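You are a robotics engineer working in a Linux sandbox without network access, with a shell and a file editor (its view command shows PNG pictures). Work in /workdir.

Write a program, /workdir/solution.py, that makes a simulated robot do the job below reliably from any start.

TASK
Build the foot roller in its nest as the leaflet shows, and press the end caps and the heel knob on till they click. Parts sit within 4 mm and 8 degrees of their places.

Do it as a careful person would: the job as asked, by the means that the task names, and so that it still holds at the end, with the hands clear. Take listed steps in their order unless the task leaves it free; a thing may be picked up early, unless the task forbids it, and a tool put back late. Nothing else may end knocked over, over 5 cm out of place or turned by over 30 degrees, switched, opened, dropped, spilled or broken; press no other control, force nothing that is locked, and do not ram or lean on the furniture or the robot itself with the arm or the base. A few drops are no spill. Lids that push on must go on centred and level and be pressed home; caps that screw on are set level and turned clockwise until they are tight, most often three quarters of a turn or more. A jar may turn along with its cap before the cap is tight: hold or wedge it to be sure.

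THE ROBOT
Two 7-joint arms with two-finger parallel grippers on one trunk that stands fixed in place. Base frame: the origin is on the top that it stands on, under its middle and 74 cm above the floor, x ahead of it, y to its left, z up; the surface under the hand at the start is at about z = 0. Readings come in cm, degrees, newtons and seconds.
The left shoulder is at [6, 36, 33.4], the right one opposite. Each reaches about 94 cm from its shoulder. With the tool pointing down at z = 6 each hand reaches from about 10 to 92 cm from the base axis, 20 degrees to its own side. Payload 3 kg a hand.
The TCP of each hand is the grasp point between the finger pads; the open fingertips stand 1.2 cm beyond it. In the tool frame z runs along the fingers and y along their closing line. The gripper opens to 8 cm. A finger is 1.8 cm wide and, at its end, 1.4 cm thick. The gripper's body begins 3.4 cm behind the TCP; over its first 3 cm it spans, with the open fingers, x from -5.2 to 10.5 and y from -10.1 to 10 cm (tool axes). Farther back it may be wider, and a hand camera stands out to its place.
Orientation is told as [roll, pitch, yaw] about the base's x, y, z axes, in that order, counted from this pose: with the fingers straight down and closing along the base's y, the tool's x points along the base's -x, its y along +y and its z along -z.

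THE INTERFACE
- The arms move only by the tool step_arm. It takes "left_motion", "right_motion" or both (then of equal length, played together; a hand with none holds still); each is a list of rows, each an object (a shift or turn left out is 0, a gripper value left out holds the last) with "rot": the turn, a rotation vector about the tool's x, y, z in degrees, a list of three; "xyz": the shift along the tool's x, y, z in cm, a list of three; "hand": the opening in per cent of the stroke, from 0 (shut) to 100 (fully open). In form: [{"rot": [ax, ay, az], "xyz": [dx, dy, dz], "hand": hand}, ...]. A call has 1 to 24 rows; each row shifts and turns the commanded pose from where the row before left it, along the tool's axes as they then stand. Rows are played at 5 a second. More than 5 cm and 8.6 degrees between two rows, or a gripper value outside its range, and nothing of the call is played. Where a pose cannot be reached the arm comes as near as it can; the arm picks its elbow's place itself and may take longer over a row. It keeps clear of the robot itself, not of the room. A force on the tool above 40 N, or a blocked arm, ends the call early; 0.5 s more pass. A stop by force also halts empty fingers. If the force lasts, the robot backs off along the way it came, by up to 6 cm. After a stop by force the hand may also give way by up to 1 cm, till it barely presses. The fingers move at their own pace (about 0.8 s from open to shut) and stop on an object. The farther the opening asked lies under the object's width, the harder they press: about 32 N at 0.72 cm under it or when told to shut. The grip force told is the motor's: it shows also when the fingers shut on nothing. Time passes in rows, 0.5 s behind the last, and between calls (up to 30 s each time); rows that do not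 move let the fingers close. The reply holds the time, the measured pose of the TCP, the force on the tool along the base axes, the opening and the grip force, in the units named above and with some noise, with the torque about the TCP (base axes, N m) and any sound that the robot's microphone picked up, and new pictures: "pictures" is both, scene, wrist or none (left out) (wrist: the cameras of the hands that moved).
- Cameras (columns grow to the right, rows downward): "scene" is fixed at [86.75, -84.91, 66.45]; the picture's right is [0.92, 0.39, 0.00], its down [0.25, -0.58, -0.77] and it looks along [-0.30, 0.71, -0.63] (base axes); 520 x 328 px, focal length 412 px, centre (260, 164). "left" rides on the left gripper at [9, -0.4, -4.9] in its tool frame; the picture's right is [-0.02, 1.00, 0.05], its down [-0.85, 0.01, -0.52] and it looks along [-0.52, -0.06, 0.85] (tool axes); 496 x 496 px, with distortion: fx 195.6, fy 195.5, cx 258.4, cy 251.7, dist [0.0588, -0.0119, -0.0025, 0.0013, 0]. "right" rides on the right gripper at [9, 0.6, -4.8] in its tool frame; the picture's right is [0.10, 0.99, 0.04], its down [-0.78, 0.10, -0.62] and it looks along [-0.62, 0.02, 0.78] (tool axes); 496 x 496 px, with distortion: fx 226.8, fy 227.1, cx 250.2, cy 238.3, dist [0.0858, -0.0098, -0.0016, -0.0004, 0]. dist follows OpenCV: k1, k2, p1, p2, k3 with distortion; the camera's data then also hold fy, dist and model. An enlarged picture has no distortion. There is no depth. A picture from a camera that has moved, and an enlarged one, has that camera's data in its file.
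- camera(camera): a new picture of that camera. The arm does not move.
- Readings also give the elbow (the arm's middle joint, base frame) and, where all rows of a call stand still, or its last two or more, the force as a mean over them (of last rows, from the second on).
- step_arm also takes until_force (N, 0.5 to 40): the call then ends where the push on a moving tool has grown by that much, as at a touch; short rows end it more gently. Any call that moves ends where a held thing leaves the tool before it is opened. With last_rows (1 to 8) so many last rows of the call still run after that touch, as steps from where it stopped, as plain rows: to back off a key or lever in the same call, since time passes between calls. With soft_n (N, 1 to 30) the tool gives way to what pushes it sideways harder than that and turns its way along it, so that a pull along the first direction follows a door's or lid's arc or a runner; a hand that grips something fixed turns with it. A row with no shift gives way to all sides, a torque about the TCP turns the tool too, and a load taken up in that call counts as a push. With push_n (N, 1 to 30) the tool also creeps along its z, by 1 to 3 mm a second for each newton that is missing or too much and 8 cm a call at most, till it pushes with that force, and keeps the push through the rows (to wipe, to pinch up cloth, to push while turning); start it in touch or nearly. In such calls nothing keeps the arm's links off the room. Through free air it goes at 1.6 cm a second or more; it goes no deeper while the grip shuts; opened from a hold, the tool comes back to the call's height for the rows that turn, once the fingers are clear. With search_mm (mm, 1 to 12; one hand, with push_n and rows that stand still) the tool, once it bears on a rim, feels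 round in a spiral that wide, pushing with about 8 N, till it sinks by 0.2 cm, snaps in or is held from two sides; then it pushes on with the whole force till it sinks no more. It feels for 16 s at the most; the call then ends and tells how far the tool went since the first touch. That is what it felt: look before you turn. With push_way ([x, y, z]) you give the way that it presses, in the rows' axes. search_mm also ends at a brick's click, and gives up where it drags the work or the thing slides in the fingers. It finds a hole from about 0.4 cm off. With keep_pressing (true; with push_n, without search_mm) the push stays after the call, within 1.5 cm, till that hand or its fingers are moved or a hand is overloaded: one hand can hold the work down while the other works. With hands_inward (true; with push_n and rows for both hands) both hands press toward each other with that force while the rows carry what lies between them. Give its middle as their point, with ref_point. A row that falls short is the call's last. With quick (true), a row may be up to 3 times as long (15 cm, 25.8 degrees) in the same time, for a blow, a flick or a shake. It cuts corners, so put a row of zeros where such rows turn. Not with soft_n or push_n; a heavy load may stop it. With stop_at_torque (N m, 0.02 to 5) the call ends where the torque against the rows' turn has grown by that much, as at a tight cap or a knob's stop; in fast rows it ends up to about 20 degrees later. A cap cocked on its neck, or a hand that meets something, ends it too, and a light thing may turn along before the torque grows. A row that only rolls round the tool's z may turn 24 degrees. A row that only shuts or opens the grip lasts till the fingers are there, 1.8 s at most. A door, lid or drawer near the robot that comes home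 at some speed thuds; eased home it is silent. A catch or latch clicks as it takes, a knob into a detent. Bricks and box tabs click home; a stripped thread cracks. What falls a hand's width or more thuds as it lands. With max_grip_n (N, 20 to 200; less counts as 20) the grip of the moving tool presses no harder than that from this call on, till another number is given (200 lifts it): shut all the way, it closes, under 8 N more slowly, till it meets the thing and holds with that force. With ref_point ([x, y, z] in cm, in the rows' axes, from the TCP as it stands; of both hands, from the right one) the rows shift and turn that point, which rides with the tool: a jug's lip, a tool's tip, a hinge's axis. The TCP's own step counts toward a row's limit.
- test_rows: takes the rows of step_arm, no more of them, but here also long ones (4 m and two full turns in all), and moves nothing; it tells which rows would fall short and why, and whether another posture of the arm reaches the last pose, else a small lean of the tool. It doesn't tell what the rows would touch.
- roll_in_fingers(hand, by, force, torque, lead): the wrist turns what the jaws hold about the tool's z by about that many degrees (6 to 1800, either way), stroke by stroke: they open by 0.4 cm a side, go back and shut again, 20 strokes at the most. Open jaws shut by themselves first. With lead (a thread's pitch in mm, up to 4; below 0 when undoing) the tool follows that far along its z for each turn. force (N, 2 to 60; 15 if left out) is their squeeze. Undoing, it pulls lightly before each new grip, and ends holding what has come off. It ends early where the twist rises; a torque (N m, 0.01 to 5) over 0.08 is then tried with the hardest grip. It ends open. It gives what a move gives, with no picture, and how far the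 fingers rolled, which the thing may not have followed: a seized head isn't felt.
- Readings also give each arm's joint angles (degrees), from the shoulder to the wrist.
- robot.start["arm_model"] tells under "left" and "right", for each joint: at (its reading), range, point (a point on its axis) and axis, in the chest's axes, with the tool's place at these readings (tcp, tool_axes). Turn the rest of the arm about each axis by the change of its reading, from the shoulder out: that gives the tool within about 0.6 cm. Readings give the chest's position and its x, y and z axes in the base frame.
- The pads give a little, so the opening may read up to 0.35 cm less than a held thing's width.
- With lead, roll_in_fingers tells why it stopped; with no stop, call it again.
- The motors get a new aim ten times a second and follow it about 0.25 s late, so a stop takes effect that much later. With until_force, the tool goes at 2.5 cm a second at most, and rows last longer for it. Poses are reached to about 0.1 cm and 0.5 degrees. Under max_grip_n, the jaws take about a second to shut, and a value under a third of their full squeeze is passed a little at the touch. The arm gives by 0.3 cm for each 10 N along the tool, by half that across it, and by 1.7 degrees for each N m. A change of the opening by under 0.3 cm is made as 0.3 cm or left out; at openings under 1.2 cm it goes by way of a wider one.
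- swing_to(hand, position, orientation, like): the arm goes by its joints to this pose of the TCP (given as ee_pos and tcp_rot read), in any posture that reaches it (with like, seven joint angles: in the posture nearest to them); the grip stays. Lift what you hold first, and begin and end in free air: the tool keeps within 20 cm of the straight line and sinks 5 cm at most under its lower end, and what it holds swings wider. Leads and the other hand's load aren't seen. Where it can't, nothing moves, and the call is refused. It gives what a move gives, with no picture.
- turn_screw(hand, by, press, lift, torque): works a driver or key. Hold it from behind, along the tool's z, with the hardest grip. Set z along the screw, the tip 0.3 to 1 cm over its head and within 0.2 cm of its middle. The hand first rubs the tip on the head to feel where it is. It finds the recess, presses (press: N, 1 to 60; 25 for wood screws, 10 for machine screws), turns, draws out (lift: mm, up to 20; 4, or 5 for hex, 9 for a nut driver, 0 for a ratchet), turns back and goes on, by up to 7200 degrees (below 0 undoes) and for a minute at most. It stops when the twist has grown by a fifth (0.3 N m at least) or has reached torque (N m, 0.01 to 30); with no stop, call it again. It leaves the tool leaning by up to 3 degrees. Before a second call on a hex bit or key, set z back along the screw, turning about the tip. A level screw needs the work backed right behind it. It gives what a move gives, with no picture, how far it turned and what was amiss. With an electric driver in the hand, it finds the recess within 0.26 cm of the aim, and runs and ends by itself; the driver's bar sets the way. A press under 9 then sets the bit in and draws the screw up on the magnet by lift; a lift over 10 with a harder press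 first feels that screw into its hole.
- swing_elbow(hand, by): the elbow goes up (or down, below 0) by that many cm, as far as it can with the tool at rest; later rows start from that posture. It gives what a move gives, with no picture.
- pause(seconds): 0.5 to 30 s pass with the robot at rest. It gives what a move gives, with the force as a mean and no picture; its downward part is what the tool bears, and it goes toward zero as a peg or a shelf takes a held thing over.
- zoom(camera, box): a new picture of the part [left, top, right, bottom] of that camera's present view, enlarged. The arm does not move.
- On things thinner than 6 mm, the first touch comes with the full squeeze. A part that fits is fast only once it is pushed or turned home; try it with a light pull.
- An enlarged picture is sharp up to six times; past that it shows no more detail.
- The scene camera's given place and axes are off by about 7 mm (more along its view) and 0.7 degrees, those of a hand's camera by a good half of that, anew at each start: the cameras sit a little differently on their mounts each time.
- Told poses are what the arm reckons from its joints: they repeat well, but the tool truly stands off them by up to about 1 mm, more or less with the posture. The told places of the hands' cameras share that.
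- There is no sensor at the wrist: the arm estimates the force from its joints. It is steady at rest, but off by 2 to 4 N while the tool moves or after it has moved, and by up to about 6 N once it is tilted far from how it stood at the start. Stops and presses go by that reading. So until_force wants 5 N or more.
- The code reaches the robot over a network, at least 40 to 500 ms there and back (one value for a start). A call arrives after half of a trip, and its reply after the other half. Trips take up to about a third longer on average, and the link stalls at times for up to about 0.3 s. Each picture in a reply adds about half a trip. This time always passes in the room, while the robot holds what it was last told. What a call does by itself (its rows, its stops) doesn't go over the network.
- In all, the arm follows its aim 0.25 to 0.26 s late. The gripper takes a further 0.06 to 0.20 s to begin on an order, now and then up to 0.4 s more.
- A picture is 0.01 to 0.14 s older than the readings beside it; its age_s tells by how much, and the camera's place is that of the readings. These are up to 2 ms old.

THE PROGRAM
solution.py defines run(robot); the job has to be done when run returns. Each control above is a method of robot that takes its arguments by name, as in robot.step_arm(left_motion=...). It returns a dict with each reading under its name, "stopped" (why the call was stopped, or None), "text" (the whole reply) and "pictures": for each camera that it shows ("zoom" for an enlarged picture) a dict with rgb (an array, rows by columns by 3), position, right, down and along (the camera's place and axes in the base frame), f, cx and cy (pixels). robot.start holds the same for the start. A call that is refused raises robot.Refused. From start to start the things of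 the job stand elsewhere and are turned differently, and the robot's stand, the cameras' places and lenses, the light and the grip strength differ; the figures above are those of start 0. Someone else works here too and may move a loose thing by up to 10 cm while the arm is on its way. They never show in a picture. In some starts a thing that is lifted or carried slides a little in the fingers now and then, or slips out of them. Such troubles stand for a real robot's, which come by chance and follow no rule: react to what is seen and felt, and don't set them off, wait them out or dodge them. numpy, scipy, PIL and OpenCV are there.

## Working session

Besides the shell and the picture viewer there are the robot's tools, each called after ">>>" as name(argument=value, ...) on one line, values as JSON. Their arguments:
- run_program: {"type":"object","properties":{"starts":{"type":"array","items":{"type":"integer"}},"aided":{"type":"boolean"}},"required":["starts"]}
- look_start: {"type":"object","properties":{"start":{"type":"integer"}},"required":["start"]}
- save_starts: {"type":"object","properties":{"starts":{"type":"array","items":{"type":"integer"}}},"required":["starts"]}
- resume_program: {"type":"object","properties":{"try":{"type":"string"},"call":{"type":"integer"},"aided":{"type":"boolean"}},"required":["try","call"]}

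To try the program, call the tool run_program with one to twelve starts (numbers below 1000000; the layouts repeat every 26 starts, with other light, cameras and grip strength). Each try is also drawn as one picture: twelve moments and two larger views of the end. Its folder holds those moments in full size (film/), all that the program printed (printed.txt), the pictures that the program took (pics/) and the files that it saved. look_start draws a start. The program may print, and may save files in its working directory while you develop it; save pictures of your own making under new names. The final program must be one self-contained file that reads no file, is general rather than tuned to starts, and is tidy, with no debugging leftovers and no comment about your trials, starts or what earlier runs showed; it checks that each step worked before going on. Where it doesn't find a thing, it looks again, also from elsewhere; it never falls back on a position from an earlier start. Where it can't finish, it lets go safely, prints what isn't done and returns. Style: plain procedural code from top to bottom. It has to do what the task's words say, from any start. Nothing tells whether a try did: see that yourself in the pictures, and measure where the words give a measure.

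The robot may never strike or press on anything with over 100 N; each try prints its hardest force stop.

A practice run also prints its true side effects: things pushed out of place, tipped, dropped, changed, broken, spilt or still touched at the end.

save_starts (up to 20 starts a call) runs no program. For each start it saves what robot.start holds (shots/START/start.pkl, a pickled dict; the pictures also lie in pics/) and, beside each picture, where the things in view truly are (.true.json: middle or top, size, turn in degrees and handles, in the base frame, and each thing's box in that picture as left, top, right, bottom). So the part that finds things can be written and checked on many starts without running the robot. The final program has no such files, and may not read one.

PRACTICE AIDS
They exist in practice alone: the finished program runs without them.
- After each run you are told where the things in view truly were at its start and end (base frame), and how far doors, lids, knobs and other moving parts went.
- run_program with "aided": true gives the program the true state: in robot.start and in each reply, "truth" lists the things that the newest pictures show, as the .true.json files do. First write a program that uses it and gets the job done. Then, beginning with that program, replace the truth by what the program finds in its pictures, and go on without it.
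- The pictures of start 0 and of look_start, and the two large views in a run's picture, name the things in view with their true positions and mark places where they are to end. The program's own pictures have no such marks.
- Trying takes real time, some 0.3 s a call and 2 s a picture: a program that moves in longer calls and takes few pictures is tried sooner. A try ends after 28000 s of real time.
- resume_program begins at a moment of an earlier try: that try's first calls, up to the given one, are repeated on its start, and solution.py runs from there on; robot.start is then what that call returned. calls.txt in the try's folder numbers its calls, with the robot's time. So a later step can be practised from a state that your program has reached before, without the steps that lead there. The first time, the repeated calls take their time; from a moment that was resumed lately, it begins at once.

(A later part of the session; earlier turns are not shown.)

```bash
cd /workdir && cat src/2_see.py src/3_frame.py src/dbg.py src/e10.py; cat build.sh odd.sh f.sh ed.py; cat dev/t_find.py dev/t_stray.py
```

```text
# ---------------------------------------------------------------- pictures

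def as_view(picture, camera):
    """A picture with its camera's axes, and the hands as they stood, since they hide things."""
    axes = Rotation.from_matrix(np.c_[picture["right"], picture["down"], picture["along"]]).as_matrix()
    view = dict(picture, camera=camera, told=(np.array(picture["position"], float), axes),
                hands={hand: (*pose(hand), opening(hand)) for hand in HANDS})
    return corrected(view, EYE[camera]["error"] if camera in EYE else np.zeros(6))


def corrected(view, error):
    place, axes = view["told"]
    return dict(view, place=place + axes @ error[:3], axes=axes @ turn(error[3:]))


def load_eyes(start):
    for hand in HANDS:
        view, (place, axes) = as_view(start["pictures"][hand], hand), pose(hand)
        EYE[hand] = dict(view, place=(view["place"] - place) @ axes, axes=axes.T @ view["axes"],
                         error=np.zeros(6))


def project(view, points):
    x, y, z = np.moveaxis((points - view["place"]) @ view["axes"], -1, 0)
    z = np.maximum(z, 0.4 * np.hypot(x, y) + 1e-6)
    x, y = x / z, y / z
    if view.get("dist") is not None:
        k1, k2, p1, p2, k3 = view["dist"]
        r = x * x + y * y
        gain = 1 + r * (k1 + r * (k2 + r * k3))
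        x, y = (x * gain + 2 * p1 * x * y + p2 * (r + 2 * x * x),
                y * gain + 2 * p2 * x * y + p1 * (r + 2 * y * y))
    return np.stack([view["f"] * x + view["cx"], view.get("fy", view["f"]) * y + view["cy"]], -1)


def sample(image, pixels):
    grid = pixels.reshape(len(pixels), -1, 2).astype(np.float32)
    values = cv2.remap(image, grid, None, cv2.INTER_LINEAR, borderMode=cv2.BORDER_REPLICATE)
    return values.reshape(pixels.shape[:-1] + image.shape[2:]).astype(float)


def unhidden(points, eye, boxes):
    """Which points the eye sees past all boxes."""
    ray = eye - points + 1e-9
    clear = np.ones(points.shape[:-1], bool)
    for low, high in boxes:
        a, b = (low + 0.02 - points) / ray, (high - 0.02 - points) / ray
        enter, leave = np.minimum(a, b).max(-1), np.maximum(a, b).min(-1)
        clear &= (enter > leave) | (leave < 0) | (enter > 1)
    return clear


def past_hands(points, eye, hands, camera):
    clear = np.ones(points.shape[:-1], bool)
    for hand, (place, axes, width) in hands.items():
        boxes = [((-2.1, -10.3, -11), (2.1, 10.3, -3.2))]
        for inner, outer, tip in ((-0.05, 1.55, 1.2), (0.6, 2.8, -0.6)):
            boxes += [((-0.97, width / 2 + inner, -4), (0.97, width / 2 + outer, tip)),
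                      ((-0.97, -width / 2 - outer, -4), (0.97, -width / 2 - inner, tip))]
        if hand != camera:
            boxes += [((-5.3, -2.2, -10), (11.6, 2.2, -3.8)), ((-5, -5, -30), (5, 5, -10))]
        clear &= unhidden((points - place) @ axes, (eye - place) @ axes, np.array(boxes))
    return clear


def in_picture(view, pixels):
    return ((pixels > 2) & (pixels < np.array(view["rgb"].shape[1::-1]) - 3)).all(-1)


def in_sight(view, points):
    return in_picture(view, project(view, points)) & past_hands(points, view["place"], view["hands"], view["camera"])


def snap(robot, hand, balls=None):
    """A picture from a hand's camera: all that it sees, or enlarged round balls (x, y, z, radius)."""
    eye, (place, axes) = EYE[hand], pose(hand)
    size = len(eye["rgb"])
    middle, half = np.full(2, size / 2), size / 2
    if balls is not None:
        points = (balls[:, :3] - place) @ axes - eye["axes"] @ eye["error"][:3]
        rims = project(eye, np.vstack([point + radius * circle_round(unit(point - eye["place"]))
                                       for point, radius in zip(points, balls[:, 3])])).clip(0, size)
        half = np.clip(0.5 * np.ptp(rims, axis=0).max(), size / 11, size / 2)
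        middle = np.clip((rims.min(0) + rims.max(0)) / 2, half, size - half)
    box = [int(round(v)) for v in (*(middle - half), *(middle + half))]
    return as_view(robot.zoom(camera=hand, box=box)["pictures"]["zoom"], hand)


def lookout(hand, target, headings, leans, distances):
    """A posture from which the hand's camera has the target ahead of its fingers, or None."""
    for distance, heading, lean in product(distances, headings, leans):
        axes = tool_axes(heading, *lean)
        eye = target - distance * axes @ [-0.45, 0, 0.89]
        q = reach(hand, [(eye - axes @ EYE[hand]["place"], axes)], 8, margin=2)
        if q is not None:
            return q
    return None


def plan_view(view, origin, axes, xs, ys):
    """The picture laid on a plane, as logarithms of its colours, and where it shows the plane."""
    points = origin + xs[:, None, None] * axes[:, 0] + ys[:, None] * axes[:, 1]
    return np.log(sample(view["rgb"], project(view, points)) + 6), in_sight(view, points)


# ---------------------------------------------------------------- finding the frame and the leaflet

def best_fit(views, origin, yaws, cell, spread, rate):
    """Tries places within spread of origin, and yaws; rate judges them by the tints of rectangles."""
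    count, margin = int(spread / cell), int(45 / cell)
    grid = cell * np.arange(-count - margin, count + margin + 1)
    tints = 0
    for view in views:
        colour, seen = plan_view(view, origin, np.eye(3), grid, grid)
        red, green, blue = np.moveaxis(colour, -1, 0)
        tints += np.dstack([(green - red).clip(-0.05, 0.25), (red - blue).clip(0.2, 1), seen]) * seen[..., None]
    found = []
    for yaw in yaws:
        spin = cv2.getRotationMatrix2D((count + margin,) * 2, -float(yaw), 1)
        sums = cv2.integral(cv2.warpAffine(tints, spin, tints.shape[:2]))

        def corner(x, y):
            i, j = margin + int(x / cell), margin + int(y / cell)
            return sums[i:i + 2 * count, j:j + 2 * count]

        def mean(tint, *rectangles):
            total = sum(corner(x0, y0) + corner(x1, y1) - corner(x0, y1) - corner(x1, y0)
                        for x0, x1, y0, y1 in rectangles)
            return total[..., ("green", "warm").index(tint)] / (total[..., 2] + 20)

        score = rate(mean)
        i, j = np.unravel_index(score.argmax(), score.shape)
        shift = cell * np.array([i - count - 0.5, j - count - 0.5, 0])
        found.append((score[i, j], origin + turn(Z, yaw) @ shift, turn(Z, yaw)))
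    return max(found, key=lambda fit: fit[0])


def find_board(views):
    """The board on the green table, with the warm wood of the frame in its middle."""
    def rate(mean):
        outside = mean("green", (-23, -20, -37, 39), (11, 14, -37, 39), (-20, 11, -40, -37), (-20, 11, 39, 42))
        inside = mean("green", (-20, -17, -37, 39), (8, 11, -37, 39), (-17, 8, -37, -34), (-17, 8, 36, 39))
        bare = np.maximum(mean("warm", (-14, 9, -16, -10)), mean("warm", (-7, 9, 10, 30)))
        return np.maximum(outside - inside, 0) * (mean("warm", (-14, 9, -7, 7)) - bare)

    _, origin, axes = best_fit(views, np.array([55.0, -5, 0.5]), range(-90, 90, 2), 1.0, 30, rate)
    WORK.update(origin=origin, axes=axes, scale=1.0)


def find_leaflet(views):
    """The leaflet's foot: a pale strip on the green table behind the board."""
    def rate(mean):
        around = mean("green", (0, 2.5, -20, 20), (-2.5, 0, -25, -21), (-2.5, 0, 21, 25))
        return around - mean("green", (-2.5, 0, -20.5, 20.5))

    yaws = np.arange(-24, 25) - heading_of(X)
    WORK["leaflet"] = best_fit(views, to_base([-35, 4, TABLE_Z]), yaws, 0.5, 13, rate)[1:]


def line_marks(a, b, count):
    """Points along an edge, each with the edge's direction."""
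    points = np.linspace(a, b, count)
    return np.c_[points, np.tile(unit(points[1] - points[0]), (count, 1))]


def frame_marks():
    marks = [line_marks((x, -5, 1.017), (x, 5, 1.017), 10) for x in (-14.21, 9.068)]
    for side in (-1, 1):
        marks.append(line_marks((-6, side * WALL_OUT, 0), (4.5, side * WALL_OUT, 0), 8))
        for y in (side * WALL_IN, side * WALL_OUT):
            marks += [line_marks((-7.5, y, WALL_TOP), (7.5, y, WALL_TOP), 16),
                      line_marks((-13.4, y, WALL_LOW), (-10.4, y, WALL_LOW), 5),
                      line_marks((-9.57, y, 2.665), (-8.8, y, 3.542), 3),
                      line_marks((9.084, y, 0.8), (9.084, y, 2.8), 3),
                      line_marks((-14.269, y, 0.5), (-14.269, y, 1.5), 2)]
        for x, (dx, z) in product(ROWS, ((0.756, 1.017), (1.653, 1.923))):
            marks.append(line_marks((x + side * dx, -4.5, z), (x + side * dx, 4.5, z), 6))
    ring = np.array([turn(Z, degrees)[:, :2].T.ravel() for degrees in range(0, 360, 20)])
    marks += [np.c_[SOCKET + radius * ring[:, :3], ring[:, 3:]] for radius in (0.605, 1.525)]
    return np.vstack(marks)


def pad_marks(view):
    """The outer and the lower edge of the black pads of the hand that took the picture."""
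    place, axes, width = view["hands"][view["camera"]]
    y = width / 2
    marks = np.vstack([line_marks((0.87, side * (y + y0), z0), (0.87, side * (y + y1), z1), 3)
                       for side in (-1, 1) for y0, z0, y1, z1 in ((0.96, -0.3, 0.96, 0.6), (0.3, 1, 0.75, 1))])
    return place + marks[:, :3] @ axes.T, marks[:, 3:] @ axes.T


def marks_in_sight(view):
    marks = frame_marks()
    marks = marks[unhidden(marks[:, :3], to_work(view["place"]), FRAME_BOXES)]
    points = to_base(marks[:, :3])
    clear = in_sight(view, points)
    for part in PARTS + [carried(load, *view["hands"][hand][:2]) for hand, load in HELD.items()]:
        miss = norm(np.cross(unit(points - view["place"]), part["centre"] - view["place"]))
        clear &= miss > 0.7 * width_of(part["kind"])
    return points[clear], marks[clear, 3:] @ WORK["axes"].T


def with_normals(view, points, ways):
    pixels = project(view, points)
    return pixels, unit(project(view, points + 0.01 * ways) - pixels)[:, ::-1] * [1, -1]


def contrast(slope):
    grey = slope.mean(-1)
    return np.hypot(grey, 2 * norm(slope - grey[..., None]))


def match_edges(view, points, ways, span):
    """For each point, the nearest strong edge within span: which have one, where, and its normal."""
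    pixels, normals = with_normals(view, points, ways)
    far = max(2.0, span * view["f"] / np.median(norm(points - view["place"])))
    steps = np.arange(-far - 2, far + 2, 0.25)
    lines = pixels[:, None] + steps[:, None] * normals[:, None]
    beside = (normals[:, ::-1] * [1.5, -1.5])[:, None]
    colours = np.mean([sample(view["rgb"], lines + i * beside) for i in (-1, 0, 1)], 0)
    strength = contrast(4 * gaussian_filter1d(colours, 3.2, axis=1, order=1))
    peaks = (strength >= np.roll(strength, 1, 1)) & (strength > np.roll(strength, -1, 1))
    score = strength * peaks * np.exp(-(steps / far) ** 2) * (abs(steps) < far + 1)
    return (score.max(1) > 2) & in_picture(view, pixels), lines[np.arange(len(lines)), score.argmax(1)], normals


def moved_frame(points, change):
    """Frame points after a shift, a turn and a change of scale."""
    return WORK["origin"] + change[:3] + (1 + change[4]) * (points - WORK["origin"]) @ turn(Z, change[3]).T


def seek_frame(view):
    """The change of the frame's pose, within some centimetres, that best lays its edges on the picture."""
    points, ways = marks_in_sight(view)
    _, normals = with_normals(view, points, ways)
    sight = WORK["origin"] - view["place"]
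    blur = 0.1 * view["f"] / norm(sight)
    image = np.log(view["rgb"] + np.float32(20))
    down, right = [gaussian_filter(image, (1.2, 1.2, 0), order=order) for order in ((1, 0, 0), (0, 1, 0))]
    maps = np.array([gaussian_filter(np.tanh(25 * contrast(np.cos(t) * right + np.sin(t) * down)), blur)
                     for t in np.arange(8) * np.pi / 8])
    maps -= np.roll(maps, 4, 0)
    facing = np.round(np.arctan2(normals[:, 1], normals[:, 0]) * 8 / np.pi).astype(int) % 8
    shifts = np.array(list(product(np.arange(-4.5, 4.6, 0.25), np.arange(-4.5, 4.6, 0.25), [0])))
    found = []
    for yaw, depth in product(np.arange(-4.5, 5, 1.5), np.arange(-0.1, 0.11, 0.04)):
        change = np.r_[depth * sight, yaw, 0]
        pixels = project(view, moved_frame(points, change) + shifts[:, None])
        pixels = pixels.round().astype(int).clip(0, len(image) - 1)
        score = maps[facing, pixels[..., 1], pixels[..., 0]].mean(1)
        found.append((score.max(), change + np.r_[shifts[score.argmax()], 0, 0]))
    return max(found, key=lambda fit: fit[0])[1]


def robust_fit(residuals, start, doubt, tolerance, weights):
    """Values that make the residuals small, outliers aside, and that stay near 0 within their doubt."""
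    values, free = np.array(start, float), np.flatnonzero(doubt)
    pull = 1 / np.array(doubt, float)[free] ** 2
    for _ in range(3):
        miss = residuals(values)
        slopes = np.array([(residuals(values + nudge) - miss) / 1e-4 for nudge in 1e-4 * np.eye(len(values))[free]])
        step = np.zeros(len(free))
        for _ in range(6):
            rest = miss + step @ slopes
            trust = weights / (1 + (rest / max(tolerance, 1.5 * np.median(abs(rest)))) ** 2)
            step -= np.linalg.solve((slopes * trust) @ slopes.T + np.diag(pull),
                                    (slopes * trust) @ rest + pull * (values[free] + step))
        values[free] += step
    return values


def fit_frame(views, doubt, spans, seek=False, eyes=False):
    """Fits the frame's pose and scale to its edges; with eyes, also the errors of the hands' cameras.

    Returns the share of the edges that the pictures show where they then should be.
    """
    share = 0.0
    for span in spans:
        matches = []
        for view in views:
            view = corrected(view, EYE[view["camera"]]["error"])
            points, ways = marks_in_sight(view)
            if len(points) < 25:
                continue
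            guess = moved_frame(points, seek_frame(view)) if seek else points
            matches.append((view, True, points, *match_edges(view, guess, ways, span)))
            if eyes and not seek:
                points, ways = pad_marks(view)
                matches.append((view, False, points, *match_edges(view, points, ways, span)))
        if not matches:
            return 0.0

        def residuals(change):
            errors, out = dict(zip(HANDS, change[5:].reshape(2, 6))), []
            for view, on_frame, points, _, pixels, normals in matches:
                view = corrected(view, EYE[view["camera"]]["error"] + errors[view["camera"]])
                miss = project(view, moved_frame(points, change) if on_frame else points) - pixels
                out.append((miss * normals).sum(1) * (20 if on_frame else 10) / view["f"])
            return np.concatenate(out)

        weights = np.concatenate([found * (50 if on_frame else 2000) for _, on_frame, _, found, _, _ in matches])
        change = robust_fit(residuals, np.zeros(17), [*doubt] + [0.5 * eyes] * 12, span / 3, weights)
        share = np.mean((abs(residuals(change)) < 0.1) & (weights > 0))
        WORK.update(origin=WORK["origin"] + change[:3], axes=turn(Z, change[3]) @ WORK["axes"],
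                    scale=WORK["scale"] * (1 + change[4]))
        for hand, error in zip(HANDS, change[5:].reshape(2, 6)):
            EYE[hand]["error"] = EYE[hand]["error"] + error
        seek = False
    return share




import pickle, builtins, time, traceback
SHOTS=[]; TRUE=[None]; np.set_printoptions(precision=2,suppress=True,linewidth=250)
def log(*a):
    with open('log.txt','a') as f: builtins.print('%6.1f'%NOW.get('t',0),*[np.round(x,2) if isinstance(x,(np.ndarray,float)) else x for x in a],file=f)
def keep(view,tag,**kw):
    v={k:x for k,x in view.items() if k!='tints'}
    SHOTS.append(dict(v,tag=tag,t=NOW['t'],rgb=cv2.imencode('.png',view['rgb'])[1],WORK=dict(WORK),PARTS=[dict(p) for p in PARTS],HELD=dict(HELD),board=EYE.get(view['camera'],{}).get('board'),**kw)); return view
def dump(robot):
    pickle.dump(dict(shots=SHOTS,truth=robot.start.get('truth'),WORK=WORK,EYE=EYE,ARM=ARM,PARTS=PARTS),open('shots.pkl','wb'))
def show(p): return '%s %s h%.0f d%.0f s%.2f'%(p['kind'],to_work(p['centre']).round(2),heading_of(p['axis']),90-angle(p['axis'],-Z),p.get('score',0))
def mid(p): return p['centre']+(p['axis']*7.88*WORK['scale'] if p['kind']=='axle' else 0)
def true_of(robot,p):
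    T=[t for t in LAST.get('truth') or [] if norm(mid(p)-t['centre'])<2.5 and {'axle':'roller axle'}.get(p['kind'],p['kind']) in t['name']]
    TRUE[0]=min(T,key=lambda t:norm(mid(p)-t['centre'])) if T else None
    return TRUE[0]
def err_of(p,axes):
    t=TRUE[0]
    return None if t is None else np.r_[(mid(p)-t['centre'])@axes,(np.degrees(np.arctan2(p['axis'][1],p['axis'][0]))-t['yaw'])%180-90,t.get('tilt',0)]
LAST={}
def guarded(robot,f):
    zoom=robot.zoom
    def z(**k):
        r=zoom(**k); LAST['truth']=r.get('truth'); return r
    robot.zoom=z
    try: return f(robot)
    except Exception: log(traceback.format_exc()); return 'EXCEPTION '+traceback.format_exc()[-300:]
def final(robot):
    try:
        for hand,h in (('right',[-60,-90,-30]),('left',[60,90,30])):
            if hand in HELD: continue
            v=look_at(robot,hand,to_base([-2.5,0,2]),h,[22],frame_ball())
            if v: keep(v,'final')
        for t in sorted(LAST.get('truth') or [],key=lambda t:(-round(to_work(np.array(t['centre']))[0]/3),-to_work(np.array(t['centre']))[1])): log('END',t['name'],to_work(np.array(t['centre'])),(t['yaw']+heading_of(X)+90)%180-90,t.get('tilt'))
        park(robot,'left')
    except Exception: log(traceback.format_exc())
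    log('cpu',time.process_time()); dump(robot)
OFFSET=np.zeros(3)


_play=play; _take=take; CUR={}; RNG=[]
PROB={'brown':.4,'teal':.4,'axle':0,'cap':.45,'knob':.5}; SPAN={'brown':(10,42),'teal':(10,42),'axle':(3,70),'cap':(3,80),'knob':(3,55)}
def take(robot,hand,part,*a):
    if not RNG: RNG.append(np.random.default_rng(int(abs(WORK['origin'][0])*10)))
    k=part['kind']; CUR.update(drop=int(RNG[0].integers(*SPAN[k])) if RNG[0].random()<PROB[k] else None)
    return _take(robot,hand,part,*a)
def play(robot,ways,**o):
    for hand,way in ways.items():
        if hand in HELD and CUR.get('drop') is not None and len(ways)==1 and 'push_n' not in o:
            if CUR['drop']<len(way):
                n=CUR.pop('drop'); rows=rows_along(hand,way[:n+4]); rows[n]['hand']=(opening(hand)+.6)/.08
                note(robot.step_arm(**{hand+'_motion':rows},**o)); ORDERED[hand]=pose(hand)
                log('DROP',HELD[hand]['kind'],load_at(hand))
                set_jaws(robot,hand,0)
                return False
            CUR['drop']-=len(way)
    return _play(robot,ways,**o)
_search=search; NS=[0]
def search(robot,kind,near):
    t=NOW['t']; _search(robot,kind,near)
    T=[(t['name'][:12],to_work(np.array(t['centre'])).round(1).tolist(),t.get('tilt')) for t in robot.camera(camera='scene').get('truth') or [] if {'axle':'roller axle'}.get(kind,kind) in t['name'] and all(norm(mid(p)-t['centre'])>.8 for p in PARTS)]
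    log('SEARCHED',kind,round(NOW['t']-t),'unknown:',T)
    NS[0]+=NOW['t']-t>200
    if NS[0]>=2: raise RuntimeError('gave up')
#!/bin/bash
# ./build.sh dev | final
cd /workdir
if [ "$1" = final ]; then cat src/[0-9]_*.py | grep -v '#D$' | sed 's/#F //' > solution.py
else cat src/[0-9]_*.py src/dbg.py $2 > solution.py; fi
python3 -m py_compile solution.py && wc -l solution.py
#!/bin/bash
# odd.sh run : the unusual lines of a run's log
for r in "$@"; do echo "== $r snaps $(grep -c 'snap' runs/$r/log.txt) grips $(grep -c '  grip' runs/$r/log.txt) closes $(grep -c '  close ' runs/$r/log.txt) lowered $(grep -c 'lowered' runs/$r/log.txt) pushed $(grep -c pushed runs/$r/log.txt) surveys $(grep -c survey runs/$r/log.txt) F $(grep -m1 '  grip' runs/$r/log.txt | awk '{print $5}')"
python3 - runs/$r/log.txt <<'PY'
import sys,re
N=0;NR=0
for l in open(sys.argv[1]):
    l=re.sub(r'\[ ','[',re.sub(r' +',' ',l.strip()));w=l.split()
    if len(w)<2: continue
    nums=lambda k:[float(x) for x in re.findall(r'\[([^\]]*)\]',l)[k].replace(',',' ').split()]
    k=w[1]
    if k in('press','grip','END','survey','let','closed','back','fetch','axle','cap','knob','glide','slipped','cpu'): continue
    if k=='!!' and ('touch' in l or 'snap' in l or 'it sank' in l): continue
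    if k=='refit' and float(w[2])>.85 and max(map(abs,nums(0)))<.25: continue
    if k=='lowered' and nums(0)[2]<3.2: continue
    if k=='review' and '[]' in l: continue
    if k=='posture' and float(w[-1])>1: continue
    if k=='close' and float(re.search(r' s([\d.]+)',l)[1])>.55: continue
    if k=='inspect' and float(w[3])>.4 and max(map(abs,nums(0)))<.3 and max(map(abs,nums(1)))<6 and ('None' in l or max(map(abs,nums(2)[:3]))<.3): continue
    if k=='tip' and w[2]=='0' and max(map(abs,nums(0)))<.35 and float(l.split('] ')[1].split()[0])>.15: continue
    if k=='pushed' and nums(1)[1]<8.5: continue
    if k=='frame' and float(w[2])>.9: continue
    if k=='on' and abs(nums(0)[2])>.8: continue
    if k=='no':
        NR+=1
        if NR>3: continue
    N+=1
    if N<25: print(l[:150])
PY
done
#!/bin/bash
# f.sh run t0 t1 lines : compact log
./lg.sh $1 $2 $3 150 2000 | grep -v "touch\|posture\|refit\|glide off\|swung\|press\|${5:-zzz}" | sed -E "s/np.float64//g; s/\('(left|right)', \[[^]]*\],/(\1/; s/([0-9]\.[0-9])[0-9]{3,}/\1/g" | head -n $4
import glob
def sub(old,new,count=1):
    hits=[f for f in glob.glob('/workdir/src/*.py') if old in open(f).read() and '/e' not in f]
    assert len(hits)==1,(hits,old)
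    s=open(hits[0]).read(); assert count==0 or s.count(old)==count,(s.count(old),old)
    open(hits[0],'w').write(s.replace(old,new))
def fn(name,new):
    """replace a whole top-level function"""
    import re
    hits=[f for f in glob.glob('/workdir/src/[0-9d]*.py') if re.search(r'^def %s\('%name,open(f).read(),re.M)]
    assert len(hits)==1,(hits,name)
    s=open(hits[0]).read();i=re.search(r'^def %s\('%name,s,re.M).start();m=re.search(r'\n\n\n(?=\S)|\n*\Z',s[i:]);j=i+m.start()
    open(hits[0],'w').write(s[:i]+new.strip('\n')+s[j:] if new.strip() else s[:i]+s[i+m.end():])
exec(open('lib.py').read())
from multiprocessing import Pool
ZN={'rollers':(COLOURS,(-4,-25),(18,14)),'axles':(('axle','knob','cap'),(-8,21),(18,14)),'caps':(('knob','cap'),(-4,39),(18,14))}
def one(n):
    D=load14(n);out=str(n);E=[];ims=[]
    for v in D['shots']:
        if v['tag'] not in ZN: continue
        PARTS.clear();find_parts(v,*ZN[v['tag']])
        good={};s=''
        for p in PARTS:
            e=terr(p,D['truth']);f=('^' if abs(p['axis'][2])>.7 else '')
            if e is None: f+='?' if p['kind'] not in('cap','knob') or v['tag']!='caps' else ''
            else:
                E.append((p['kind'],e))
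                if abs(e[:3]).max()>.5 or abs(e[3])>12: f+='!'
            if f: s+=' %s%d'%(p['kind'][0],100*p['score'])+f; ims.append(draw(v,[p],170,(p['centre'],4)))
            else: good.setdefault(p['kind'][0],[]).append(p['score'])
        out+=' |'+''.join(' %d%s%d'%(len(g),k,100*min(g)) for k,g in good.items())+s
    return out,E,ims
R=Pool(2).map(one,N14)
for r in R: print(r[0])
for k in SHAPES:
    e=[e for r in R for kk,e in r[1] if kk==k]
    if e: print(k,np.median(e,0),np.percentile(np.abs(e),90,0))
save('v/a.png',tile([i for r in R for i in r[2]][:32],8))
exec(open('lib.py').read())
from multiprocessing import Pool
def one(r):
    D=load(r);out=[];ims=[];seen=[]
    for v in D['shots']:
        if v['tag']=='close' and v['true'] and in_frame(*to_work(v['guess']['centre'])[:2]):
            use(v);t=v['true'];key=(tuple(np.round(t['centre'])),v['camera'])
            if seen.count(key)>0: continue
            seen.append(key);t0=time.process_time();s=find_near(v,v['guess']['kind'],v['guess']['centre'])
            out.append('%s %d %s err %s true dip %d (%.1fs)'%(r[-2:],v['t'],show(s),(s['centre']-t['centre'])@WORK['axes'],t['tilt']-90,time.process_time()-t0));ims.append(small(v,[s],190))
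    return out,ims
R=Pool(2).map(one,sys.argv[1:])
for o,_ in R: print('\n'.join(o))
save('v/a.png',tile([i for _,I in R for i in I],7))
```

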